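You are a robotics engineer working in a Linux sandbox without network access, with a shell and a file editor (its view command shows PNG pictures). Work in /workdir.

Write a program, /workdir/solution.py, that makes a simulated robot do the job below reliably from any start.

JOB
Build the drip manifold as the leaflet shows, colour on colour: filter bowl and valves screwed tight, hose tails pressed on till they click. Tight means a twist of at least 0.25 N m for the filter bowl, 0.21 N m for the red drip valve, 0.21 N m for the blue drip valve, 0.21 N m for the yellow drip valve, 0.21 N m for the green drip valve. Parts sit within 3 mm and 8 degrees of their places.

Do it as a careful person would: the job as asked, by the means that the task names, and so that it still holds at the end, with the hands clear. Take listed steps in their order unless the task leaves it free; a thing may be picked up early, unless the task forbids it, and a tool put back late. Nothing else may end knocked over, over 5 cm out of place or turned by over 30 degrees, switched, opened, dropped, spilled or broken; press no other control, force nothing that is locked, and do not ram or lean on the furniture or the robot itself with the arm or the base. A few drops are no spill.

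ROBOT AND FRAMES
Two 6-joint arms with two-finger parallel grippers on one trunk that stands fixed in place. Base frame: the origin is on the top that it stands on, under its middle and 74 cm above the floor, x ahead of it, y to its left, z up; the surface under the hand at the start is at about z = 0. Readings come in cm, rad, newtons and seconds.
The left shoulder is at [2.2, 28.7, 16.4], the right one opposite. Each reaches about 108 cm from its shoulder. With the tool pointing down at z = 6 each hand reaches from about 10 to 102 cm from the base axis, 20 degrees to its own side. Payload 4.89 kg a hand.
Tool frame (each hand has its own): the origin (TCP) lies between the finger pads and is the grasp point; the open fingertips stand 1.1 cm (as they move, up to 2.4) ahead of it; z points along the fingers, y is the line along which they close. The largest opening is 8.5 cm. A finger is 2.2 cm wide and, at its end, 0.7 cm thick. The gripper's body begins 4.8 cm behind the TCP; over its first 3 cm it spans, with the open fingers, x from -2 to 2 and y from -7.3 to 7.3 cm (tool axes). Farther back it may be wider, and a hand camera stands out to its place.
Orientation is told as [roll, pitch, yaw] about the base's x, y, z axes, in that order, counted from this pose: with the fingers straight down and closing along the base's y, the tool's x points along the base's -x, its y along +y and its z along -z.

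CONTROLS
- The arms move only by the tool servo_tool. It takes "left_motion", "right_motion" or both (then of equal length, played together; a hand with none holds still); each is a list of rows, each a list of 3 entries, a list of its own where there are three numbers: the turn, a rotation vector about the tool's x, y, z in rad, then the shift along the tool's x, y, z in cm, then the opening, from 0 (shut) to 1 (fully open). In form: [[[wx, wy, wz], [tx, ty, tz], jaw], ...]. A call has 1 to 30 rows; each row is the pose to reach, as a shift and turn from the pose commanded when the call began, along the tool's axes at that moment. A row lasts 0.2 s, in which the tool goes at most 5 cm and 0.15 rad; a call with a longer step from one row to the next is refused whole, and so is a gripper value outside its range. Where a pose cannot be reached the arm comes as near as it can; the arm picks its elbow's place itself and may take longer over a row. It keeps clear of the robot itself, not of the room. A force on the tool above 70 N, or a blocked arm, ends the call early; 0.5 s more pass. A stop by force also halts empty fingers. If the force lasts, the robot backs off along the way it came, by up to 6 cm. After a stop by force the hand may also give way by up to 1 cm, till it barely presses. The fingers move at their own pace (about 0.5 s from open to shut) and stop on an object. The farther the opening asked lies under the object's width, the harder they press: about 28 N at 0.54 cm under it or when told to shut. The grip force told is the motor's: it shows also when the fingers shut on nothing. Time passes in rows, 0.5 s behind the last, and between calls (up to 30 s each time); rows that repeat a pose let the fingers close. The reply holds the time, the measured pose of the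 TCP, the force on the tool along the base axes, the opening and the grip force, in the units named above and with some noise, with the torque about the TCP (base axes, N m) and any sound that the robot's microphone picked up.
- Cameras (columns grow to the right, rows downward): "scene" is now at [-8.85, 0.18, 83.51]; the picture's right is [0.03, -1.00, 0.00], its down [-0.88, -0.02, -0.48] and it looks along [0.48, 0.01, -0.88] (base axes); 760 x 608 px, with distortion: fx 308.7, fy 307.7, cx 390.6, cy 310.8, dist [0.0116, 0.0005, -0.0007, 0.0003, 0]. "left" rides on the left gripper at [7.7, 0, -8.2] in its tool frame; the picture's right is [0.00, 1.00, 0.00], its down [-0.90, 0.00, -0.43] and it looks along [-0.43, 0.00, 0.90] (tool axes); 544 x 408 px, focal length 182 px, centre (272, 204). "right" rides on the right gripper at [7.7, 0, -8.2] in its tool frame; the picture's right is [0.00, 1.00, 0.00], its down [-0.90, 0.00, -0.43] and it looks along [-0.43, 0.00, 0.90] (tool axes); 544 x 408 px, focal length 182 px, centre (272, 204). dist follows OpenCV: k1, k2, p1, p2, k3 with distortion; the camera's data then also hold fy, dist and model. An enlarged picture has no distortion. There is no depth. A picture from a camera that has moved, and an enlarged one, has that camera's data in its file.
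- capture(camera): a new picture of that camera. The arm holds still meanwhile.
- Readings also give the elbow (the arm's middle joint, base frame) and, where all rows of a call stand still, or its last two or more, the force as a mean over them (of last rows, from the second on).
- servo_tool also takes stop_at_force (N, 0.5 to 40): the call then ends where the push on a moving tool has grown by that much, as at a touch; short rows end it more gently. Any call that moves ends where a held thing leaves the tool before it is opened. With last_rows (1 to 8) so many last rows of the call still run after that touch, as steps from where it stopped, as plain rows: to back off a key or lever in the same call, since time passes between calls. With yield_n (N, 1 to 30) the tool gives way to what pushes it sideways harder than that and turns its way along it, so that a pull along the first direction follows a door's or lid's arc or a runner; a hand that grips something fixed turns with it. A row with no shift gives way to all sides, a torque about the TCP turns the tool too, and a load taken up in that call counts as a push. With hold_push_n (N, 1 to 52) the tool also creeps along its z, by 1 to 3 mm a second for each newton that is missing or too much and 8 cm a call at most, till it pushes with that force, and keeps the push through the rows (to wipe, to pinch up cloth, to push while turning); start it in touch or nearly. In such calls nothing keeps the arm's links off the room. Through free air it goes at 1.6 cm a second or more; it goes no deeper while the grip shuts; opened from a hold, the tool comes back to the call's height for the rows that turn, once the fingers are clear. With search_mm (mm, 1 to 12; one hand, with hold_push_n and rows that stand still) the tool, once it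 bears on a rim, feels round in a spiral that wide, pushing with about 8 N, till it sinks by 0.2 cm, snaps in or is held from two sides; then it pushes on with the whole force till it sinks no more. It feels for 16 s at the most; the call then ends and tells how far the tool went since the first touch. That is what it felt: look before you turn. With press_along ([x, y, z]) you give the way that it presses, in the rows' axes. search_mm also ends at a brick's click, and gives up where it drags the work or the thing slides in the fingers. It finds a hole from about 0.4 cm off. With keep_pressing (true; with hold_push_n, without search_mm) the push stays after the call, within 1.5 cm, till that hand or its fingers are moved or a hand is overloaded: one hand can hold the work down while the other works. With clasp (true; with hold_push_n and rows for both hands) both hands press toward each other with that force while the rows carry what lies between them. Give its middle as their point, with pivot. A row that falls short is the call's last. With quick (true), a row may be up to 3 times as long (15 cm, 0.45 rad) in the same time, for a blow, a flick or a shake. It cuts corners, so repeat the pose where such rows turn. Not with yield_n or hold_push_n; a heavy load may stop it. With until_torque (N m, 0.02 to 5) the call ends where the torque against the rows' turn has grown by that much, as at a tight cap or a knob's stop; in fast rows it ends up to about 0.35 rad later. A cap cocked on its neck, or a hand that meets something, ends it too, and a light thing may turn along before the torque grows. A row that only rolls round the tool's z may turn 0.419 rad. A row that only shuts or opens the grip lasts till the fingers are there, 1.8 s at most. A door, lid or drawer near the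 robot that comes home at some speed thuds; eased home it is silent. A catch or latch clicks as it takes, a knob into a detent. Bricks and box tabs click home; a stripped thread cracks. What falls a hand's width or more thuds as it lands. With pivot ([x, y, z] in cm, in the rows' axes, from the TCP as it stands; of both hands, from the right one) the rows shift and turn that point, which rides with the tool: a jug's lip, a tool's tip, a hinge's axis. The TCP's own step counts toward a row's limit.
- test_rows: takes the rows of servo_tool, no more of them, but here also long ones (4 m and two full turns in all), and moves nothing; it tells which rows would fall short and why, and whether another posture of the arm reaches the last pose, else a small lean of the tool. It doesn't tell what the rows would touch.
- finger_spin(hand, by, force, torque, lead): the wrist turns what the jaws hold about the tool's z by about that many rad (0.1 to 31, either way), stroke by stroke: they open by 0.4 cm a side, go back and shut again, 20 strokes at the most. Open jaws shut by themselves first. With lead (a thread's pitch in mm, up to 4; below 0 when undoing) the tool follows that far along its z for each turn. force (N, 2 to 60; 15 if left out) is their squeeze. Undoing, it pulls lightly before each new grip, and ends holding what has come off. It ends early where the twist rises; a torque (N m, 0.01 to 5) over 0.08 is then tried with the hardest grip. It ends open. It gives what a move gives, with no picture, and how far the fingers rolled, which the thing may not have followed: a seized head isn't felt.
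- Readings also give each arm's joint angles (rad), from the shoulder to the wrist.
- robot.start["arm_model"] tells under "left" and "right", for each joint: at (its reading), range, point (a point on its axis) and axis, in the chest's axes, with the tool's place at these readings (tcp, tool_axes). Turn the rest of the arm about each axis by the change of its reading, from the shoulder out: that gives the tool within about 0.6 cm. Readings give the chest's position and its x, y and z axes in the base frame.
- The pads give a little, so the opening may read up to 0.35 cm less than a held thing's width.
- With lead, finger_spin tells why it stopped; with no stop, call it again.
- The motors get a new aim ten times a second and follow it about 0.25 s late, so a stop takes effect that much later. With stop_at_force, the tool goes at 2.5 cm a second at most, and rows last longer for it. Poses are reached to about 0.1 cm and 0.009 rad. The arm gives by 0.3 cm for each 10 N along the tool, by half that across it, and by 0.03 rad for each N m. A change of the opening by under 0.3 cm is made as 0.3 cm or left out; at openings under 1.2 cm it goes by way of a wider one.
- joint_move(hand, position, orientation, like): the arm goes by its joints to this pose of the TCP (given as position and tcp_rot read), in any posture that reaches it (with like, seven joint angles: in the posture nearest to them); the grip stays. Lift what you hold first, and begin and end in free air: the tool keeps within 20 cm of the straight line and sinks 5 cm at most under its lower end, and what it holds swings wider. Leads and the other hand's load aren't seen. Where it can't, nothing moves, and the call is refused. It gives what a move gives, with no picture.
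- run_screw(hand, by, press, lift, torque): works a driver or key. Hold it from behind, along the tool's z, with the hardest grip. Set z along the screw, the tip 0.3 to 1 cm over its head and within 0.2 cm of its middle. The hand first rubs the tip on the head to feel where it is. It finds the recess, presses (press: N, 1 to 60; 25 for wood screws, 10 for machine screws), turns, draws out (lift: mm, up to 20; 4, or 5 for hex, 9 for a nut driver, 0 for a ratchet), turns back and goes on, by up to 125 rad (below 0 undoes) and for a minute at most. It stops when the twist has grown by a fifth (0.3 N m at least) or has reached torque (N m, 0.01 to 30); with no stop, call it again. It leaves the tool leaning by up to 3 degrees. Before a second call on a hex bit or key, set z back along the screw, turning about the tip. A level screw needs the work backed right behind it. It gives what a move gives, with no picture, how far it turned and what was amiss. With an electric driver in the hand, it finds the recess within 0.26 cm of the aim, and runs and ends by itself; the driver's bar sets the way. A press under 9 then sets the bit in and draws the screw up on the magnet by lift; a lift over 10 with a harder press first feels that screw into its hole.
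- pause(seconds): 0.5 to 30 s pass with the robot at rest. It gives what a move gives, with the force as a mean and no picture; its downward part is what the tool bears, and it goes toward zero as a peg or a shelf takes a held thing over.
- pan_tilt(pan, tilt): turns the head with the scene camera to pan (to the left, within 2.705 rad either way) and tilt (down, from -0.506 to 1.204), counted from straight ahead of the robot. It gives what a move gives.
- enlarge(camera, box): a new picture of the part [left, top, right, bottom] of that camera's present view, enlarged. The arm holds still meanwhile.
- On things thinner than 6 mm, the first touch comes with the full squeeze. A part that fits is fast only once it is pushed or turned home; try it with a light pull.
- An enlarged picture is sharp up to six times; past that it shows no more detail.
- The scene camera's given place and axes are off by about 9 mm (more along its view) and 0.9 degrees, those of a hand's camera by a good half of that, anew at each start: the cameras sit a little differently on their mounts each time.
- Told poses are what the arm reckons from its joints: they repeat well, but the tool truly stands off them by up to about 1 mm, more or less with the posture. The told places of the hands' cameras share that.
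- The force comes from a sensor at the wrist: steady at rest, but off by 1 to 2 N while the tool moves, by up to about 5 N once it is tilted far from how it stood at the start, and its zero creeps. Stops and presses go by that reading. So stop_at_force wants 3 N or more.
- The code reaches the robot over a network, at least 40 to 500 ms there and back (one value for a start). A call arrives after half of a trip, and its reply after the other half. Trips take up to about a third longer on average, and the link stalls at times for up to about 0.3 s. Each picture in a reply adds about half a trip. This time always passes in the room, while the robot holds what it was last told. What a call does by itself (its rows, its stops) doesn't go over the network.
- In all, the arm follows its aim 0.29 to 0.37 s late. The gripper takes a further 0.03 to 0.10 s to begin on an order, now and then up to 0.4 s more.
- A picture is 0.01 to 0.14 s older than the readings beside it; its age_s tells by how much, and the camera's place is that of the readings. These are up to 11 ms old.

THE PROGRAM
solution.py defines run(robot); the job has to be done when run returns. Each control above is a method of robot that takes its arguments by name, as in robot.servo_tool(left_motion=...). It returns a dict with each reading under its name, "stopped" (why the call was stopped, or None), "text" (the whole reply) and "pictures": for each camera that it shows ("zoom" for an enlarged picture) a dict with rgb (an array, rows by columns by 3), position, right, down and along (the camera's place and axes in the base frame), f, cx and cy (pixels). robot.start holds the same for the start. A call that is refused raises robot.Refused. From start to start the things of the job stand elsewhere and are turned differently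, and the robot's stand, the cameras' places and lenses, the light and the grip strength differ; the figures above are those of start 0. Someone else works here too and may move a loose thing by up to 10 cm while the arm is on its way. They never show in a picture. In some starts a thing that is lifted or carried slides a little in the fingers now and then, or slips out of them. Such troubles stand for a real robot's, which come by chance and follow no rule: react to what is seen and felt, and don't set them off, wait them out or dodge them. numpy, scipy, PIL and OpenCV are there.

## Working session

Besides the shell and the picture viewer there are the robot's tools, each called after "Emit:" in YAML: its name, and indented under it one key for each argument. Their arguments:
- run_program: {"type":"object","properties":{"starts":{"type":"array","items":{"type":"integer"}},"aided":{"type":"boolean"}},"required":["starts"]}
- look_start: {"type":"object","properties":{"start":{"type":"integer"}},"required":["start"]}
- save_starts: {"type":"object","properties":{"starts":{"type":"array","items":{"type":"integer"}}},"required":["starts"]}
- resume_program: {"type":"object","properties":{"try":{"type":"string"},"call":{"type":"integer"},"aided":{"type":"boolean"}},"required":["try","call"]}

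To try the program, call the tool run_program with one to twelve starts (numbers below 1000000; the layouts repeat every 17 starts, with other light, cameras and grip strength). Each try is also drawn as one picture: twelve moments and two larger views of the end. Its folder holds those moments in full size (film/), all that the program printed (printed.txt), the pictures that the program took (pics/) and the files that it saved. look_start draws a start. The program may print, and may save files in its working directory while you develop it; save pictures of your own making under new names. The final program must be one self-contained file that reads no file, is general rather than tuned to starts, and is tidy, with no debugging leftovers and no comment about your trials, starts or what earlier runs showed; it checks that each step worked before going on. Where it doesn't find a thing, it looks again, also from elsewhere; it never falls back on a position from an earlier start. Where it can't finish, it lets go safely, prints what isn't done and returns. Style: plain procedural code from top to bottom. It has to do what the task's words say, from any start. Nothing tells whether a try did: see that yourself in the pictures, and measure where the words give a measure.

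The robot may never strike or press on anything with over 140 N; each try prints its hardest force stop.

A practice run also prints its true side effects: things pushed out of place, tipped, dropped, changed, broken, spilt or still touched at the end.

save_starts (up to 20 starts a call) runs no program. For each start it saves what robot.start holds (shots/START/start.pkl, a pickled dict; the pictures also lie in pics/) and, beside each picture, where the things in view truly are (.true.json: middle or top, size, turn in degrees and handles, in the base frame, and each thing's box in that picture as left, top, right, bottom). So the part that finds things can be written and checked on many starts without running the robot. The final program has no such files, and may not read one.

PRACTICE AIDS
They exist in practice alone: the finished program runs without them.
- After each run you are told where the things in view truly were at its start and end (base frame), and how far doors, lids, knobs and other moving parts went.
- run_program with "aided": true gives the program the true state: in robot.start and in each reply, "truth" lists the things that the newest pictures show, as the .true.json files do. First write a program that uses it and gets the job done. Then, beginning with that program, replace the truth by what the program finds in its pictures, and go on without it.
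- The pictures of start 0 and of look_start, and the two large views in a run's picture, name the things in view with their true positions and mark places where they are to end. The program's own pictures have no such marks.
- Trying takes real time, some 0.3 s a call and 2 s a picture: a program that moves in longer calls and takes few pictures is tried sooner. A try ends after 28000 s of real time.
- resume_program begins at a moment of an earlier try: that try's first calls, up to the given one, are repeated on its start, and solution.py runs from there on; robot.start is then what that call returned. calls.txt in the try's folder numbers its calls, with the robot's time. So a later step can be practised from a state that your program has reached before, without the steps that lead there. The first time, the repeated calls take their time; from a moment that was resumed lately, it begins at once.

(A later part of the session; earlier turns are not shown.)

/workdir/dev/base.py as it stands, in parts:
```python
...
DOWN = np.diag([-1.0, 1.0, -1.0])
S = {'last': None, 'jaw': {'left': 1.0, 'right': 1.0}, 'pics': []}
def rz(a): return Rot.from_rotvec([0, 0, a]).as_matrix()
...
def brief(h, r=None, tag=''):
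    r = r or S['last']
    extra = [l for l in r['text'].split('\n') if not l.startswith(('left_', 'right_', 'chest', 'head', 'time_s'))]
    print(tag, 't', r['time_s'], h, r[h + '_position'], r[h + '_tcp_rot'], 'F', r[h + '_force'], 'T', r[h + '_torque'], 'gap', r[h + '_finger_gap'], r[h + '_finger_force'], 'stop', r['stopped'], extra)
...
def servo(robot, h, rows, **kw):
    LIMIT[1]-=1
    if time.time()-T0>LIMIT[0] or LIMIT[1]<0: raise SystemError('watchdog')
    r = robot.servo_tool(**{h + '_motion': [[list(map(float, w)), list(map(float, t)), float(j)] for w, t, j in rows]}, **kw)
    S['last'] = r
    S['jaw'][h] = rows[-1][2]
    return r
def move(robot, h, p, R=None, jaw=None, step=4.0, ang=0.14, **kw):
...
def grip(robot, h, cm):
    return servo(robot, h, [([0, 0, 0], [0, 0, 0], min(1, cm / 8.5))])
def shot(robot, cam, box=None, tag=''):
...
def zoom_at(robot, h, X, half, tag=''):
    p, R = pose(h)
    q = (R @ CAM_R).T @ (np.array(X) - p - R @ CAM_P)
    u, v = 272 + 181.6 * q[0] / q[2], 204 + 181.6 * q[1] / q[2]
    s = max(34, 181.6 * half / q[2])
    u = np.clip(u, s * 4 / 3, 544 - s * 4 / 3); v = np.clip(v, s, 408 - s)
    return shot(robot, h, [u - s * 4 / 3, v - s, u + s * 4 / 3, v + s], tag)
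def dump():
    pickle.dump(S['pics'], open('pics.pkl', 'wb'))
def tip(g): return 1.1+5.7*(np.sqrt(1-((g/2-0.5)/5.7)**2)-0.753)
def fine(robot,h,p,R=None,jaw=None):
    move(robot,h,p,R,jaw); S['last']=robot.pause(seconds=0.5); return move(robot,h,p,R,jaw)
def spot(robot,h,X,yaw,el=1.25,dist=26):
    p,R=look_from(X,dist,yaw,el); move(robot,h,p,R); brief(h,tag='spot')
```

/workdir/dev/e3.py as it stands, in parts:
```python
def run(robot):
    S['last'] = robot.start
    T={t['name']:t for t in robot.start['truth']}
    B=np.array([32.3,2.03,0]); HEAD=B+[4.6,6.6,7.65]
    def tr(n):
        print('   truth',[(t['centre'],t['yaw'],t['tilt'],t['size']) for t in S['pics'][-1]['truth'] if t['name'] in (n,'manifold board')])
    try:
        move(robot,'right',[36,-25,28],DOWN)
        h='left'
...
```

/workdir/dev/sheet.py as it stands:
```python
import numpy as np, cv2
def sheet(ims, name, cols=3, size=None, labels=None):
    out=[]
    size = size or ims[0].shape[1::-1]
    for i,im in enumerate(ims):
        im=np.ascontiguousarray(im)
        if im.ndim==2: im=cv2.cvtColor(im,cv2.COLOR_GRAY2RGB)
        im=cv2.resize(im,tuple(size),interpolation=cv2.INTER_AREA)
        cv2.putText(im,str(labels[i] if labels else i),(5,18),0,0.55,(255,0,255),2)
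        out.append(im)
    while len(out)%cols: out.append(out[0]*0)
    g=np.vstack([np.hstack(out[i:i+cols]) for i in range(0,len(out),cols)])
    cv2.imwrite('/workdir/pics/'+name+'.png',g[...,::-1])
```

View /workdir/pics/a.png

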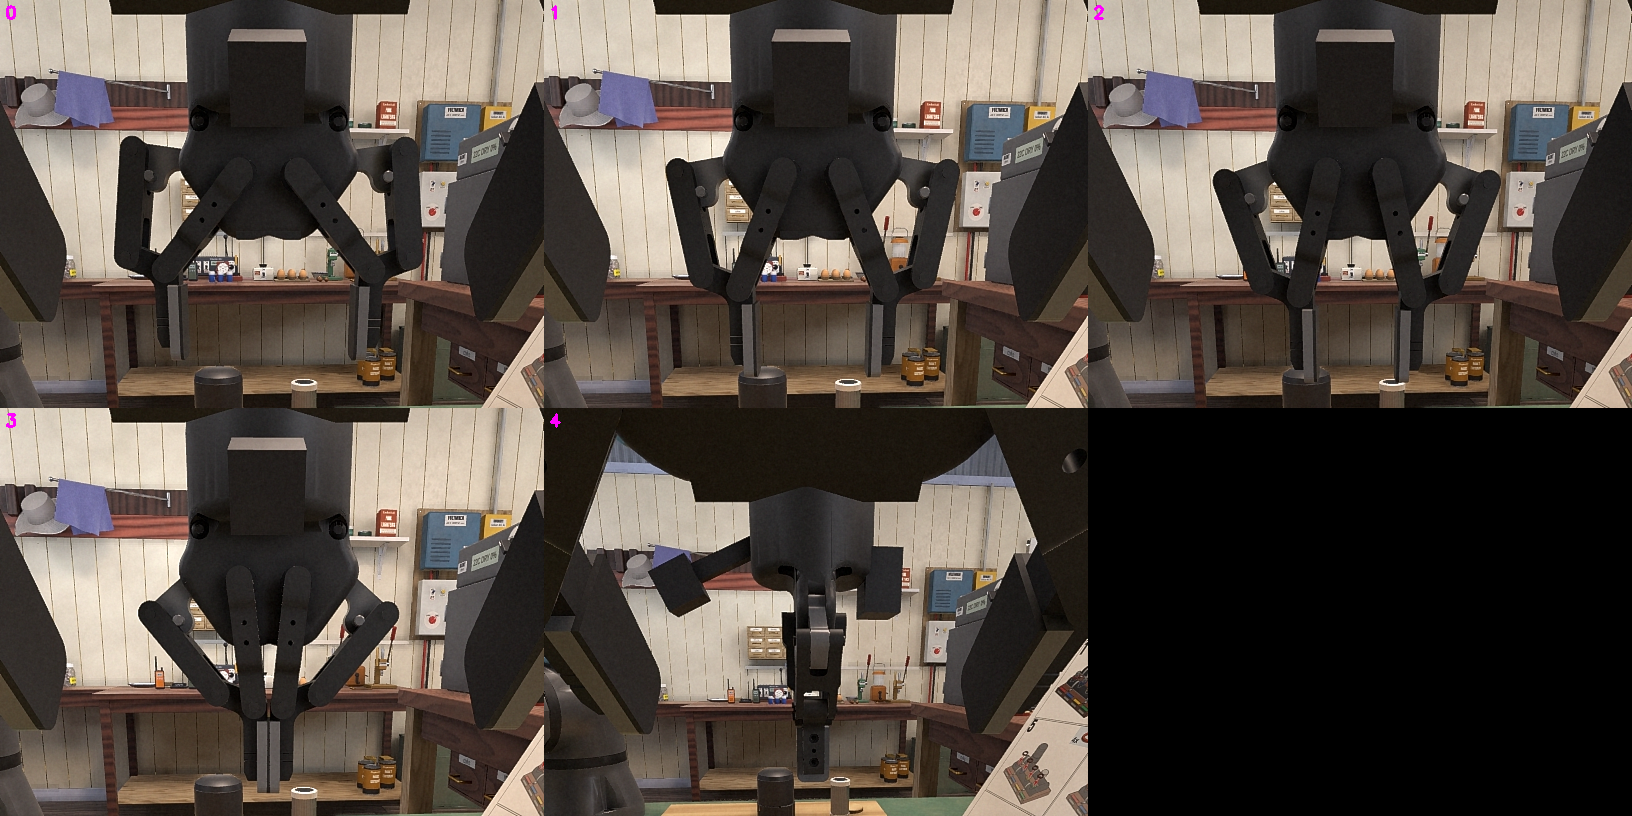

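```bash
cd /workdir && sed -i 's/^def run(robot):/def run_a(robot):/' dev/e3.py && cat >> dev/e3.py <<'EOF'
def run_b(robot):
    S['last'] = robot.start
    T={t['name']:t for t in robot.start['truth']}
    B=np.array([32.3,2.03,0]); PORT=B+[-3.4,-9.9,7.9]
    def tr(n):
        print('   truth',[(t['centre'],t['yaw'],t['tilt']) for t in S['pics'][-1]['truth'] if t['name'] in (n,'manifold board') and abs(t['centre'][1])<15])
    try:
        move(robot,'right',[36,-25,28],DOWN)
        h='left'
        move(robot,h,[35,12,25],DOWN)
        spot(robot,'right',PORT+[0,0,3],1.5,1.25,30)
        X=np.array([29.8,23.53,1.7])
        move(robot,h,X+[0,0,15],DOWN,4.4/8.5); fine(robot,h,X+[0,0,tip(3.3)-0.2],DOWN); brief(h,tag='at washer'); shot(robot,h,[227,195,317,263],'inhand')
        for g in (3.5,3.15):
            grip(robot,h,g); brief(h,tag=f'grip {g}')
        move(robot,h,X+[0,0,12],DOWN); shot(robot,h,[227,195,317,263],'inhand'); brief(h)
        grip(robot,h,2.8); brief(h); shot(robot,h,[227,195,317,263],'inhand'); grip(robot,h,3.15); brief(h)
        fine(robot,h,PORT+[0,0,5],DOWN); fine(robot,h,PORT+[0,0,2.7],DOWN); zoom_at(robot,'right',PORT,4); shot(robot,h,[227,195,317,263],'inhand'); tr('valve washer')
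        move(robot,h,PORT+[0,0,0.7],DOWN,step=0.1,stop_at_force=3); brief(h,tag='in'); zoom_at(robot,'right',PORT,4); tr('valve washer')
        grip(robot,h,4.4); move(robot,h,PORT+[0,0,8],DOWN); zoom_at(robot,'right',PORT,4); tr('valve washer')
        move(robot,h,[32,20,22],DOWN); spot(robot,'left',PORT+[0,0,4],-1.7,1.25,30)
        h='right'; X=np.array(T['green drip valve']['centre'])-[0,0,2.9]; print(T['green drip valve'])
        yw=np.radians(T['green drip valve']['yaw']-90); X[:2]-=0.1*np.array([np.cos(yw),np.sin(yw)])
        Rg=rz(yw)@DOWN
        move(robot,h,X+[0,0,15],Rg,4.4/8.5); fine(robot,h,X+[0,0,3.0],Rg); grip(robot,h,2.7); brief(h,tag='valve')
        move(robot,h,X+[0,0,14],Rg); shot(robot,h,[212,195,332,295],'inhand')
        fine(robot,h,PORT+[0,0,6],DOWN); fine(robot,h,PORT+[0,0,3.4],DOWN); zoom_at(robot,'left',PORT+[0,0,1],4); tr('green drip valve')
        move(robot,h,PORT+[0,0,1.5],DOWN,step=0.1,stop_at_force=5); brief(h,tag='in'); zoom_at(robot,'left',PORT+[0,0,1],4); tr('green drip valve')
        for k in range(8):
            S['last']=robot.finger_spin(hand=h,by=3.14,force=20,torque=0.27,lead=2); brief(h,tag='spin'); zoom_at(robot,'left',PORT+[0,0,1],4); tr('green drip valve')
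            if S['last']['stopped']: break
        move(robot,h,PORT+[0,0,10]); move(robot,h,PORT+[0,0,10],DOWN)
        top=[t for t in S['pics'][-1]['truth'] if t['name']=='green drip valve'][0]['centre'][2]+2.9
        X=np.array(T['green hose tail']['centre'])-[0,0,2.5]; Rg=rz(1.57)@DOWN
        move(robot,h,X+[0,-3,18],Rg,4.2/8.5); move(robot,h,X+[0,0,9],Rg); fine(robot,h,X+[0,0,2.9],Rg); grip(robot,h,0); brief(h,tag='tail')
        move(robot,h,X+[0,0,9],Rg); move(robot,h,X+[-10,0,18],Rg); shot(robot,h,[212,195,332,295],'inhand')
        P=np.r_[PORT[:2],top]
        fine(robot,h,P+[0,0,6],DOWN); fine(robot,h,P+[0,0,3.3],DOWN); zoom_at(robot,'left',P,4); tr('green hose tail')
        move(robot,h,P+[0,0,1.0],DOWN,step=0.1,stop_at_force=5); brief(h,tag='in'); zoom_at(robot,'left',P,4); tr('green hose tail')
        for k in range(16):
            r=servo(robot,h,[([0,0,0],[0,0,0.15],0)]*3); brief(h,tag='push')
            if r['right_force'][2]>32: break
        zoom_at(robot,'left',P,4); tr('green hose tail')
        for k in range(8):
            r=servo(robot,h,[([0,0,0],[0,0,-0.2],0)]*3); brief(h,tag='pull')
            if r['right_force'][2]<-3: break
        grip(robot,h,4.2); move(robot,h,P+[0,0,10]); zoom_at(robot,'left',P,4); tr('green hose tail')
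    finally:
        dump()
def run(robot):
    (run_a if robot.start['pictures']['scene']['f']==308.7 else run_b)(robot)
EOF
cat dev/base.py dev/e3.py > solution.py; grep -n while solution.py
```

```text
(no output)
```

Emit:
run_program:
  starts: [0,9]
  aided: true

```text
start 0: the program ran to its end; ended at 216 s after 91 calls; force stops 0; side effects: none; picture: runs/006_start0/film.png
truly, at the start (base frame, cm): manifold board middle [32.3, 2.0, 4.0], turned -90.0 degrees; filter seal middle [44.8, 23.5, 1.9], turned -90.0 degrees; filter screen middle [42.7, 37.3, 3.7], turned 103.0 degrees; valve washer middle [36.8, 31.0, 1.9], turned -90.0 degrees; valve washer middle [36.8, 23.5, 1.9], turned -90.0 degrees; valve washer middle [29.8, 31.0, 1.9], turned -90.0 degrees; valve washer middle [29.8, 23.5, 1.9], turned -90.0 degrees; filter bowl middle [33.6, 38.4, 4.3], turned -16.0 degrees; red drip valve middle [52.6, -47.5, 1.4], turned 114.0 degrees; red hose tail middle [40.7, -20.1, 3.4], turned 106.0 degrees; blue drip valve middle [45.6, 14.1, 2.9], turned 167.0 degrees; blue hose tail middle [38.8, -46.7, 1.5], turned -9.0 degrees; yellow drip valve middle [35.7, -33.9, 3.8], turned -76.0 degrees; yellow hose tail middle [35.1, -25.7, 3.4], turned 65.0 degrees; green drip valve middle [46.0, -24.0, 3.8], turned 160.0 degrees; green hose tail middle [52.8, -31.7, 1.4], turned -99.0 degrees
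truly, at the end (base frame, cm): manifold board middle [31.9, 2.2, 4.0], turned -91.0 degrees; filter seal middle [44.6, 23.6, 1.9], turned -90.0 degrees; filter screen middle [36.6, 8.7, 9.0], turned 101.0 degrees; valve washer middle [36.8, 31.0, 1.9], turned -90.0 degrees; valve washer middle [36.8, 23.5, 1.9], turned -90.0 degrees; valve washer middle [29.8, 31.0, 1.9], turned -90.0 degrees; valve washer middle [29.8, 23.5, 1.9], turned -90.0 degrees; filter bowl middle [36.7, 8.7, 10.0], turned -15.0 degrees; red hose tail middle [40.7, -20.1, 3.4], turned 106.0 degrees; blue drip valve middle [45.6, 14.1, 2.9], turned 167.0 degrees; yellow drip valve middle [35.7, -33.9, 3.8], turned -76.0 degrees; yellow hose tail middle [35.1, -25.7, 3.4], turned 65.0 degrees; green drip valve middle [46.0, -24.0, 3.8], turned 160.0 degrees; green hose tail middle [52.8, -31.7, 1.4], turned -99.0 degrees; manifold leaflet middle [61.3, 2.0, 13.3], turned -90.0 degrees; filter parts board middle [33.3, 32.0, 1.1], turned -90.0 degrees
t the tool's z of: [2.618, -3.316]"]
   truth [([32.3, 2.0, 4.0], -90.0, 0, [27.0, 16.0, 7.9]), ([36.8, 8.6, 11.6], -16.0, 0, [5.5, 5.5, 6.8])]
in t 108.3 left [36.87, 8.66, 12.21] [0.0, 0.002, 0.002] F [0.9, 1.0, 0.4] T [-0.19, 0.0, 0.03] gap 5.08 18.7 stop stopped in row 11 (left hand): the force on the tool changed by as much as was asked; the commanded pose now lies on the row's line, as far along as the tool got ["left joints allow a turn about the tool's z of: [3.491, -2.443]", "stopped in row 11 (left hand): the force on the tool changed by as much as was asked; the commanded pose now lies on the row's line, as far along as the tool got"]
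   truth [([32.2, 2.0, 4.0], -90.0, 0, [27.0, 16.0, 7.9]), ([36.8, 8.6, 10.6], -16.0, 0, [5.5, 5.5, 6.8])]
spin t 117.2 left [36.72, 8.68, 12.1] [0.007, 0.0, -3.14] F [0.7, 0.2, 0.6] T [-0.04, 0.09, 0.01] gap 7.49 0.1 stop None ['fingers rolled: 3.142', 'strokes: 2']
   truth [([32.2, 2.0, 4.0], -90.0, 0, [27.0, 16.0, 7.9]), ([36.8, 8.7, 10.5], 164.0, 0, [5.5, 5.5, 6.8])]
spin t 135.2 left [36.85, 8.68, 12.04] [0.005, 0.001, -3.136] F [0.3, 0.2, 0.5] T [-0.01, 0.02, 0.0] gap 7.49 0.0 stop None ['fingers rolled: 3.142', 'strokes: 2']
   truth [([32.2, 2.0, 4.0], -90.0, 0, [27.0, 16.0, 7.9]), ([36.8, 8.7, 10.4], -15.0, 0, [5.5, 5.5, 6.8])]
spin t 153.3 left [36.68, 8.72, 12.0] [0.005, 0.0, -3.134] F [0.8, 0.4, 0.6] T [-0.06, 0.07, 0.03] gap 7.49 0.2 stop None ['fingers rolled: 3.142', 'strokes: 2']
   truth [([32.2, 2.1, 4.0], -90.0, 0, [27.0, 16.0, 7.9]), ([36.7, 8.7, 10.3], 165.0, 0, [5.5, 5.5, 6.8])]
spin t 171.4 left [36.78, 8.74, 12.06] [0.007, 0.004, -3.138] F [0.4, 0.2, 0.0] T [-0.02, 0.04, -0.01] gap 7.49 0.1 stop None ['fingers rolled: 3.142', 'strokes: 2']
   truth [([32.2, 2.1, 4.0], -89.0, 0, [27.0, 16.0, 7.9]), ([36.7, 8.7, 10.2], -15.0, 0, [5.5, 5.5, 6.8])]
spin t 189.4 left [36.65, 8.75, 12.01] [0.009, -0.002, -3.138] F [0.4, 0.4, 0.2] T [-0.05, 0.05, 0.0] gap 7.49 0.0 stop None ['fingers rolled: 3.142', 'strokes: 2']
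   truth [([32.2, 2.1, 4.0], -89.0, 0, [27.0, 16.0, 7.9]), ([36.7, 8.7, 10.1], 166.0, 0, [5.5, 5.5, 6.8])]
spin t 215.6 left [36.69, 8.79, 11.98] [-0.009, -0.007, -2.115] F [0.5, 0.2, 0.1] T [-0.04, 0.02, -0.02] gap 7.49 0.0 stop the twist at the wrist rose to the torque asked for ['fingers rolled: 2.251', 'strokes: 3', 'stopped: the twist at the wrist rose to the torque asked for']
   truth [([31.9, 2.2, 4.0], -91.0, 0, [27.0, 16.0, 7.9]), ([36.7, 8.7, 10.0], -15.0, 0, [5.5, 5.5, 6.8])]

start 9: the program ran to its end; ended at 257 s after 108 calls; force stops 0; side effects: none; picture: runs/006_start9/film.png
truly, at the start (base frame, cm): manifold board middle [32.3, 2.0, 4.0], turned -90.0 degrees; filter seal middle [44.8, 23.5, 1.9], turned -90.0 degrees; filter screen middle [31.2, 42.5, 3.7], turned -108.0 degrees; valve washer middle [36.8, 31.0, 1.9], turned -90.0 degrees; valve washer middle [36.8, 23.5, 1.9], turned -90.0 degrees; valve washer middle [29.8, 31.0, 1.9], turned -90.0 degrees; valve washer middle [29.8, 23.5, 1.9], turned -90.0 degrees; filter bowl middle [46.1, 46.7, 4.1], turned 12.0 degrees; red drip valve middle [42.6, -29.8, 3.8], turned -146.0 degrees; red hose tail middle [37.1, -26.5, 3.4], turned 77.0 degrees; blue drip valve middle [47.8, -18.7, 3.8], turned 116.0 degrees; blue hose tail middle [30.5, -27.9, 3.4], turned 126.0 degrees; yellow drip valve middle [46.9, -40.7, 3.8], turned 88.0 degrees; yellow hose tail middle [34.2, -20.8, 3.4], turned 29.0 degrees; green drip valve middle [34.3, -33.5, 3.8], turned 103.0 degrees; green hose tail middle [56.5, -26.6, 2.5], turned -100.0 degrees
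truly, at the end (base frame, cm): manifold board middle [30.7, 0.4, 4.0], turned -101.0 degrees; filter seal middle [44.8, 23.5, 1.9], turned -90.0 degrees; filter screen middle [31.2, 42.5, 3.7], turned -108.0 degrees; valve washer middle [36.8, 31.0, 1.9], turned -90.0 degrees; valve washer middle [36.8, 23.5, 1.9], turned -90.0 degrees; valve washer middle [29.8, 31.0, 1.9], turned -90.0 degrees; valve washer middle [29.8, 25.8, 1.7], turned -90.0 degrees; filter bowl middle [46.1, 46.7, 4.1], turned 12.0 degrees; red drip valve middle [42.8, -30.2, 3.8], turned -146.0 degrees; red hose tail middle [37.3, -26.9, 3.4], turned 77.0 degrees; blue drip valve middle [47.9, -19.0, 3.8], turned 116.0 degrees; blue hose tail middle [30.7, -28.3, 3.4], turned 126.0 degrees; yellow drip valve middle [47.1, -41.0, 3.8], turned 88.0 degrees; yellow hose tail middle [34.4, -21.2, 3.4], turned 29.0 degrees; green drip valve middle [25.4, -8.7, 9.5], turned -25.0 degrees; green hose tail middle [30.2, -0.6, 3.6], turned 167.0 degrees
 [28.88, -7.89, 11.46] [0.002, 0.002, 0.002] F [-0.2, 0.4, 0.0] T [-0.06, -0.01, 0.02] gap 2.85 41.6 stop None ["right joints allow a turn about the tool's z of: [2.269, -3.665]"]
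push t 241.5 right [28.88, -7.89, 11.25] [0.002, 0.002, 0.002] F [-0.4, 0.3, 0.2] T [-0.04, -0.04, 0.03] gap 2.85 41.3 stop None ["right joints allow a turn about the tool's z of: [2.269, -3.665]"]
push t 242.8 right [28.88, -7.87, 11.13] [0.002, 0.002, 0.002] F [0.1, 0.5, 0.0] T [-0.06, 0.01, 0.01] gap 2.85 42.1 stop None ["right joints allow a turn about the tool's z of: [2.269, -3.665]"]
push t 244.1 right [28.89, -7.87, 11.04] [0.002, 0.002, 0.002] F [-0.2, 0.5, -0.2] T [-0.06, -0.03, 0.01] gap 2.85 41.8 stop None ["right joints allow a turn about the tool's z of: [2.269, -3.665]"]
   truth [([30.7, 0.4, 4.0], -101.0, 0), ([28.8, -7.9, 10.6], 168.0, 1)]
pull t 245.6 right [28.88, -7.86, 11.19] [0.002, 0.002, 0.002] F [-0.2, 0.3, -0.2] T [-0.03, -0.03, 0.01] gap 2.85 41.7 stop None ["right joints allow a turn about the tool's z of: [2.269, -3.665]"]
pull t 246.9 right [28.89, -7.87, 11.4] [0.002, 0.002, 0.002] F [-0.2, 0.2, -0.3] T [-0.02, -0.02, 0.0] gap 2.85 40.9 stop None ["right joints allow a turn about the tool's z of: [2.269, -3.665]"]
pull t 248.2 right [28.87, -7.87, 11.6] [0.002, 0.002, 0.002] F [-0.2, 0.0, -0.4] T [0.0, -0.03, 0.02] gap 2.85 42.0 stop None ["right joints allow a turn about the tool's z of: [2.269, -3.665]"]
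pull t 249.5 right [28.91, -7.87, 11.78] [0.002, 0.002, 0.002] F [-0.4, 0.3, -0.3] T [-0.04, -0.06, 0.01] gap 2.85 41.8 stop None ["right joints allow a turn about the tool's z of: [2.269, -3.665]"]
pull t 250.8 right [28.9, -7.86, 11.97] [0.002, 0.002, 0.002] F [-0.3, 0.4, -0.2] T [-0.05, -0.03, 0.0] gap 2.85 41.6 stop None ["right joints allow a turn about the tool's z of: [2.269, -3.665]"]
pull t 252.1 right [28.88, -7.89, 12.15] [0.002, 0.002, 0.002] F [-0.1, 0.3, -0.4] T [-0.05, -0.01, 0.0] gap 2.85 41.7 stop None ["right joints allow a turn about the tool's z of: [2.269, -3.665]"]
pull t 253.5 right [28.9, -7.88, 12.34] [0.002, 0.002, 0.002] F [-0.2, 0.3, -0.6] T [-0.03, -0.02, 0.0] gap 2.85 42.0 stop None ["right joints allow a turn about the tool's z of: [2.269, -3.665]"]
pull t 254.8 right [28.88, -7.87, 12.61] [0.002, 0.004, 0.002] F [-0.3, 0.3, -0.8] T [-0.03, -0.04, 0.0] gap 2.85 41.9 stop None ["right joints allow a turn about the tool's z of: [2.269, -3.665]"]
   truth [([30.7, 0.4, 4.0], -101.0, 0), ([30.2, -0.6, 3.6], 167.0, 90)]
```

```bash
cd /workdir; f() { sed -E "s/\[?\"(left|right) joints allow[^\"]*\",? ?\]?//; s/stopped in row ([0-9]+) \((left|right) hand\): the force on the tool changed[^\"]*/FSTOP\1 /g" $1 | cut -c1-420; }; f runs/006_start0/printed.txt | head -58; echo; f runs/006_start9/printed.txt | head -38;  python3 -c "
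import sys,pickle; sys.path.insert(0,'dev')
from sheet import *
for s,n in ((0,'a'),(9,'b')):
    P=pickle.load(open(f'runs/006_start{s}/pics.pkl','rb'))
    sheet([p['rgb'][::-1,::-1] for p in P],n,5,(340,255))"
```

```text
spot t 7.0 right [35.64, -9.11, 20.14] [-0.007, -0.857, 1.506] F [1.7, 2.3, 5.0] T [-0.69, 0.23, 0.14] gap 8.51 0.0 stop None 
[23, 32, 3] left hand would fall short: row 1 (row 1: the arm would meet the robot's body; short by 4.9 cm and 0.0 rad; no clear posture reaches the last pose from here; it does with the tool turned by [0.192, 0.192, 0.0] rad about the base axes)
[25, 42, 3] left hand would fall short: row 1 (row 1: the arm would meet the robot's body; short by 8.4 cm and 0.0 rad; another posture of the arm reaches the last pose)
[27, 42, 3] left hand would fall short: row 1 (row 1: the arm would meet the robot's body; short by 4.5 cm and 0.0 rad; no clear posture reaches the last pose from here; it does with the tool turned by [-0.192, 0.192, 0.0] rad about the base axes)
[29, 42, 3] left hand would fall short: row 1 (row 1: the arm would meet the robot's body; short by 2.4 cm and 0.0 rad; no clear posture reaches the last pose from here; it does with the tool turned by [-0.262, 0.0, 0.0] rad about the base axes)
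[24, 42, 12] left hand would fall short: row 1 (row 1: the arm would meet the robot's body; short by 2.3 cm and 0.0 rad; no clear posture reaches the last pose from here; it does with the tool turned by [0.0, 0.262, 0.0] rad about the base axes)
[20, 20, 3] every row is in reach
[17, 5, 3] every row is in reach
[14, 0, 3] every row is in reach
touch 0 2.49 t 15.4 left [23.04, 24.02, 3.25] [0.002, -0.002, -0.005] F [0.7, 0.0, 0.6] T [-0.02, 0.04, 0.0] gap 0.0 22.4 stop FSTOP13 "FSTOP13 "]
 t 16.6 left [23.02, 24.03, 3.25] [0.002, -0.002, -0.005] F [0.3, 0.3, 0.2] T [-0.04, 0.05, 0.0] gap 0.0 22.5 stop None []
touch 3.2 2.40 t 21.7 left [23.05, 23.95, 3.21] [0.003, -0.002, 0.004] F [0.6, -0.1, 0.5] T [0.0, 0.0, 0.0] gap 3.2 0.1 stop FSTOP14 "FSTOP14 "]
 t 22.9 left [23.03, 23.95, 3.21] [0.003, -0.002, 0.004] F [-0.1, 0.1, 0.4] T [0.0, -0.02, -0.01] gap 3.2 0.1 stop None []
touch 5.5 2.05 t 28.4 left [22.97, 24.05, 3.03] [-0.003, 0.007, -0.006] F [0.1, 0.1, 0.3] T [0.02, 0.01, 0.01] gap 5.47 0.0 stop None ["left hand out of reach, approached as far as the arm can: row 15 (row 15: the arm would meet the robot's body; short by 0.3 cm and 0.0 rad)", 
 t 29.7 left [22.97, 24.05, 3.03] [-0.003, 0.007, -0.006] F [0.1, 0.1, 0.4] T [0.01, 0.02, 0.0] gap 5.47 0.0 stop None []
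touch 8.5 1.10 t 35.2 left [23.03, 24.03, 3.13] [-0.004, -0.002, 0.004] F [-0.1, 0.2, 0.0] T [-0.02, 0.0, -0.02] gap 8.48 0.1 stop None ["left hand out of reach, approached as far as the arm can: row 15 (row 15: the arm would meet the robot's body; short by 0.4 cm and 0.0 rad)", 
 t 36.4 left [23.04, 24.03, 3.13] [-0.004, -0.002, 0.004] F [0.3, 0.0, -0.1] T [0.0, 0.03, -0.02] gap 8.48 0.1 stop None []
at screen t 43.9 left [42.77, 37.35, 6.45] [-0.002, 0.002, 0.003] F [0.2, 0.0, 0.5] T [0.0, 0.01, 0.01] gap 4.48 0.1 stop None 
grip t 45.4 left [42.75, 37.34, 6.48] [-0.003, 0.002, -0.003] F [0.5, -0.3, 0.4] T [0.05, 0.06, 0.02] gap 2.75 18.4 stop None 
over t 52.8 left [36.89, 8.59, 13.78] [0.005, 0.005, 0.005] F [0.2, -0.1, -0.1] T [0.03, 0.01, 0.03] gap 2.75 18.1 stop None 
   truth [([32.3, 2.0, 4.0], -90.0, 0, [27.0, 16.0, 7.9]), ([36.8, 8.6, 11.0], 102.0, 0, [2.8, 2.8, 5.6])]
in t 57.1 left [36.95, 8.57, 11.73] [0.002, 0.002, 0.002] F [0.5, 0.2, 0.8] T [-0.03, 0.04, 0.0] gap 2.75 17.9 stop FSTOP16 "FSTOP16 "]
   truth [([32.3, 2.0, 4.0], -90.0, 0, [27.0, 16.0, 7.9]), ([36.9, 8.6, 9.0], 102.0, 0, [2.8, 2.8, 5.6])]
   truth [([32.3, 2.0, 4.0], -90.0, 0, [27.0, 16.0, 7.9]), ([36.9, 8.6, 9.0], 102.0, 0, [2.8, 2.8, 5.6])]
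at seal t 66.0 left [44.82, 23.58, 3.48] [-0.002, 0.002, 0.0] F [0.4, -0.2, 0.0] T [0.03, 0.03, 0.03] gap 6.64 0.2 stop None 
grip 5.8 t 67.2 left [44.9, 23.58, 3.46] [-0.002, 0.002, 0.0] F [0.2, -0.2, 0.3] T [0.02, 0.0, 0.02] gap 5.83 0.1 stop None 
grip 5.45 t 68.3 left [44.9, 23.58, 3.46] [-0.002, 0.002, 0.0] F [0.0, -0.4, 0.5] T [0.03, -0.03, 0.03] gap 5.6 3.4 stop None 
   truth [([32.3, 2.0, 4.0], -90.0, 0, [27.0, 16.0, 7.9]), ([44.6, 23.6, 1.9], -90.0, 0, [5.6, 5.6, 0.4])]
 t 69.9 left [44.65, 23.53, 16.77] [-0.002, -0.004, 0.0] F [0.3, 0.2, -0.4] T [-0.02, 0.01, 0.01] gap 5.44 0.2 stop None 
   truth [([32.3, 2.0, 4.0], -90.0, 0, [27.0, 16.0, 7.9]), ([44.6, 23.6, 1.9], -90.0, 0, [5.6, 5.6, 0.4])]
in t 83.0 left [36.9, 8.62, 8.35] [-0.002, 0.005, 0.0] F [0.2, 0.1, 0.1] T [0.0, -0.02, 0.0] gap 5.44 0.2 stop None 
   truth [([32.3, 2.0, 4.0], -90.0, 0, [27.0, 16.0, 7.9]), ([44.6, 23.6, 1.9], -90.0, 0, [5.6, 5.6, 0.4])]
   truth [([32.3, 2.0, 4.0], -90.0, 0, [27.0, 16.0, 7.9]), ([44.6, 23.6, 1.9], -90.0, 0, [5.6, 5.6, 0.4])]
bowl t 94.5 left [33.65, 38.43, 5.93] [-0.005, 0.0, 0.0] F [-0.4, -0.2, 2.5] T [0.01, 0.06, 0.02] gap 5.08 18.3 stop None 
   truth [([32.3, 2.0, 4.0], -90.0, 0, [27.0, 16.0, 7.9]), ([36.8, 8.6, 11.6], -16.0, 0, [5.5, 5.5, 6.8])]
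in t 108.3 left [36.87, 8.66, 12.21] [0.0, 0.002, 0.002] F [0.9, 1.0, 0.4] T [-0.19, 0.0, 0.03] gap 5.08 18.7 stop FSTOP11 "FSTOP11 "]
   truth [([32.2, 2.0, 4.0], -90.0, 0, [27.0, 16.0, 7.9]), ([36.8, 8.6, 10.6], -16.0, 0, [5.5, 5.5, 6.8])]
spin t 117.2 left [36.72, 8.68, 12.1] [0.007, 0.0, -3.14] F [0.7, 0.2, 0.6] T [-0.04, 0.09, 0.01] gap 7.49 0.1 stop None ['fingers rolled: 3.142', 'strokes: 2']
   truth [([32.2, 2.0, 4.0], -90.0, 0, [27.0, 16.0, 7.9]), ([36.8, 8.7, 10.5], 164.0, 0, [5.5, 5.5, 6.8])]
spin t 135.2 left [36.85, 8.68, 12.04] [0.005, 0.001, -3.136] F [0.3, 0.2, 0.5] T [-0.01, 0.02, 0.0] gap 7.49 0.0 stop None ['fingers rolled: 3.142', 'strokes: 2']
   truth [([32.2, 2.0, 4.0], -90.0, 0, [27.0, 16.0, 7.9]), ([36.8, 8.7, 10.4], -15.0, 0, [5.5, 5.5, 6.8])]
spin t 153.3 left [36.68, 8.72, 12.0] [0.005, 0.0, -3.134] F [0.8, 0.4, 0.6] T [-0.06, 0.07, 0.03] gap 7.49 0.2 stop None ['fingers rolled: 3.142', 'strokes: 2']
   truth [([32.2, 2.1, 4.0], -90.0, 0, [27.0, 16.0, 7.9]), ([36.7, 8.7, 10.3], 165.0, 0, [5.5, 5.5, 6.8])]
spin t 171.4 left [36.78, 8.74, 12.06] [0.007, 0.004, -3.138] F [0.4, 0.2, 0.0] T [-0.02, 0.04, -0.01] gap 7.49 0.1 stop None ['fingers rolled: 3.142', 'strokes: 2']
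   truth [([32.2, 2.1, 4.0], -89.0, 0, [27.0, 16.0, 7.9]), ([36.7, 8.7, 10.2], -15.0, 0, [5.5, 5.5, 6.8])]
spin t 189.4 left [36.65, 8.75, 12.01] [0.009, -0.002, -3.138] F [0.4, 0.4, 0.2] T [-0.05, 0.05, 0.0] gap 7.49 0.0 stop None ['fingers rolled: 3.142', 'strokes: 2']
   truth [([32.2, 2.1, 4.0], -89.0, 0, [27.0, 16.0, 7.9]), ([36.7, 8.7, 10.1], 166.0, 0, [5.5, 5.5, 6.8])]
spin t 215.6 left [36.69, 8.79, 11.98] [-0.009, -0.007, -2.115] F [0.5, 0.2, 0.1] T [-0.04, 0.02, -0.02] gap 7.49 0.0 stop the twist at the wrist rose to the torque asked for ['fingers rolled: 2.251', 'strokes: 3', 'stopped: the twist at the wrist rose to the torque asked for']
   truth [([31.9, 2.2, 4.0], -91.0, 0, [27.0, 16.0, 7.9]), ([36.7, 8.7, 10.0], -15.0, 0, [5.5, 5.5, 6.8])]

spot t 6.9 right [27.94, -25.09, 20.5] [0.029, -0.787, 1.435] F [1.6, 1.8, 1.3] T [-0.3, 0.19, 0.16] gap 8.52 0.1 stop None ["right hand out of reach, approached as far as the arm can: row 12 (row 12: the arm would meet the robot's body; short by 0.4 cm and 0.052 rad)", 
at washer t 12.0 left [29.81, 23.51, 3.84] [0.004, 0.0, 0.0] F [0.0, 0.6, 0.9] T [-0.09, 0.0, 0.01] gap 4.47 0.1 stop None 
grip 3.5 t 13.2 left [29.81, 23.51, 3.84] [0.004, 0.0, 0.0] F [0.1, 0.7, 1.2] T [-0.09, 0.01, 0.01] gap 3.48 0.1 stop None 
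grip 3.15 t 14.8 left [29.81, 23.51, 3.84] [0.004, 0.0, 0.0] F [0.0, 0.5, 1.0] T [-0.07, -0.01, 0.02] gap 3.27 3.8 stop None 
 t 16.1 left [29.82, 23.58, 13.72] [-0.002, 0.0, 0.0] F [0.0, 0.2, -0.1] T [-0.02, 0.01, 0.0] gap 3.27 3.3 stop None 
 t 18.0 left [29.83, 23.59, 13.75] [-0.002, 0.002, 0.0] F [-0.3, 0.2, -0.3] T [-0.03, -0.04, 0.01] gap 3.27 25.0 stop None 
 t 19.7 left [29.83, 23.59, 13.75] [-0.002, 0.002, 0.0] F [-0.2, 0.1, -0.3] T [-0.01, -0.04, 0.01] gap 3.21 0.1 stop None 
   truth [([32.3, 2.0, 4.0], -90.0, 0)]
in t 32.1 left [28.96, -7.88, 8.61] [-0.002, 0.003, 0.0] F [0.4, -0.3, 0.2] T [0.03, 0.05, 0.02] gap 3.21 0.0 stop None 
   truth [([32.3, 2.0, 4.0], -90.0, 0)]
   truth [([32.3, 2.0, 4.0], -90.0, 0)]
spot t 40.4 left [31.18, 9.3, 21.18] [-0.003, -0.801, -1.698] F [-0.7, 0.7, 1.1] T [0.04, -0.02, 0.07] gap 4.41 0.2 stop None 
{'name': 'green drip valve', 'centre': [34.3, -33.5, 3.8], 'size': [3.2, 3.4, 5.8], 'yaw': 103.0, 'tilt': 0, 'foot_top_z': [0.9, 6.7]}
valve t 48.8 right [34.19, -33.59, 3.99] [0.004, -0.002, 0.232] F [-1.1, 0.4, 3.8] T [-0.01, 0.02, 0.04] gap 3.15 25.0 stop None 
   truth [([32.3, 2.0, 4.0], -90.0, 0), ([28.9, -7.9, 11.1], 96.0, 1)]
in t 60.6 right [28.89, -7.88, 10.22] [0.004, -0.005, 0.0] F [-0.1, 0.3, -2.7] T [-0.03, -0.05, 0.0] gap 3.15 25.0 stop FSTOP13 "FSTOP13 "]
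   truth [([32.3, 2.0, 4.0], -90.0, 0), ([28.9, -7.9, 10.0], 96.0, 0)]
spin t 78.2 right [28.85, -7.87, 10.36] [0.002, -0.007, 0.0] F [-0.1, 0.2, 0.0] T [-0.05, -0.01, 0.02] gap 4.77 0.0 stop None ['fingers rolled: 3.142', 'strokes: 3']
   truth [([32.3, 2.0, 4.0], -90.0, 0), ([28.8, -7.9, 10.0], -84.0, 0)]
spin t 95.8 right [28.84, -7.89, 10.3] [0.002, -0.011, 0.005] F [-0.2, 0.3, 0.0] T [-0.06, -0.02, 0.02] gap 4.77 0.0 stop None ['fingers rolled: 3.142', 'strokes: 3']
   truth [([32.3, 2.0, 4.0], -90.0, 0), ([28.9, -7.9, 9.9], 97.0, 0)]
spin t 114.0 right [28.89, -7.85, 10.19] [-0.004, -0.011, 0.005] F [-0.1, 0.0, 0.1] T [-0.02, -0.02, 0.01] gap 4.77 0.1 stop None ['fingers rolled: 3.142', 'strokes: 3']
   truth [([32.3, 2.0, 4.0], -90.0, 0), ([28.8, -7.9, 9.8], -81.0, 0)]
spin t 132.6 right [28.8, -7.86, 10.13] [-0.01, -0.012, 0.002] F [0.0, 0.4, 0.1] T [-0.07, -0.01, -0.01] gap 4.71 0.0 stop None ['fingers rolled: 3.142', 'strokes: 3']
   truth [([32.3, 2.0, 4.0], -90.0, 0), ([28.9, -7.9, 9.7], 100.0, 0)]
spin t 150.8 right [28.68, -7.83, 10.02] [-0.018, -0.011, 0.007] F [-0.1, 0.0, 0.1] T [-0.01, -0.02, 0.0] gap 4.71 0.1 stop None ['fingers rolled: 3.142', 'strokes: 3']
   truth [([32.3, 2.0, 4.0], -90.0, 0), ([28.7, -7.9, 9.6], -78.0, 0)]
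spin t 169.1 right [28.82, -7.92, 9.98] [-0.022, -0.014, 0.006] F [-0.3, 0.0, 0.3] T [-0.03, -0.03, 0.0] gap 4.71 0.0 stop None ['fingers rolled: 3.142', 'strokes: 3']
   truth [([32.2, 2.0, 4.0], -90.0, 0), ([28.9, -7.9, 9.6], 104.0, 0)]
spin t 193.8 right [28.74, -7.89, 9.9] [-0.019, 0.011, 1.066] F [-0.3, 0.3, 0.2] T [-0.06, -0.03, 0.0] gap 4.71 0.0 stop the twist at the wrist rose to the torque asked for ['fingers rolled: 1.937', 'strokes: 4', 'stopped: the twist at the wrist rose to the torque asked for']
   truth [([32.2, 2.0, 4.0], -90.0, 0), ([28.8, -8.0, 9.5], -13.0, 0)]
tail t 206.4 right [56.52, -26.56, 2.99] [0.0, -0.005, 1.567] F [-0.4, 0.0, 0.2] T [0.0, -0.05, 0.01] gap 2.85 41.7 stop None 
   truth [([30.7, 0.4, 4.0], -101.0, 0), ([28.9, -7.9, 15.3], 169.0, 1)]
in t 222.9 right [28.89, -7.89, 13.37] [0.002, 0.004, 0.002] F [-0.1, -0.1, 0.1] T [0.04, 0.0, 0.0] gap 2.85 42.2 stop None 
   truth [([30.7, 0.4, 4.0], -101.0, 0), ([28.8, -7.9, 12.9], 169.0, 1)]
push t 224.3 right [28.89, -7.86, 13.26] [0.002, 0.002, 0.002] F [-0.1, 0.0, 0.2] T [0.02, 0.0, 0.02] gap 2.85 41.3 stop None 
push t 225.7 right [28.89, -7.89, 13.05] [0.002, 0.002, 0.002] F [-0.2, -0.1, 0.3] T [0.02, -0.03, 0.01] gap 2.85 42.1 stop None 
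push t 227.0 right [28.89, -7.88, 12.94] [0.002, 0.002, 0.002] F [-0.2, 0.1, -0.1] T [0.01, -0.02, 0.01] gap 2.85 41.5 stop None 
```

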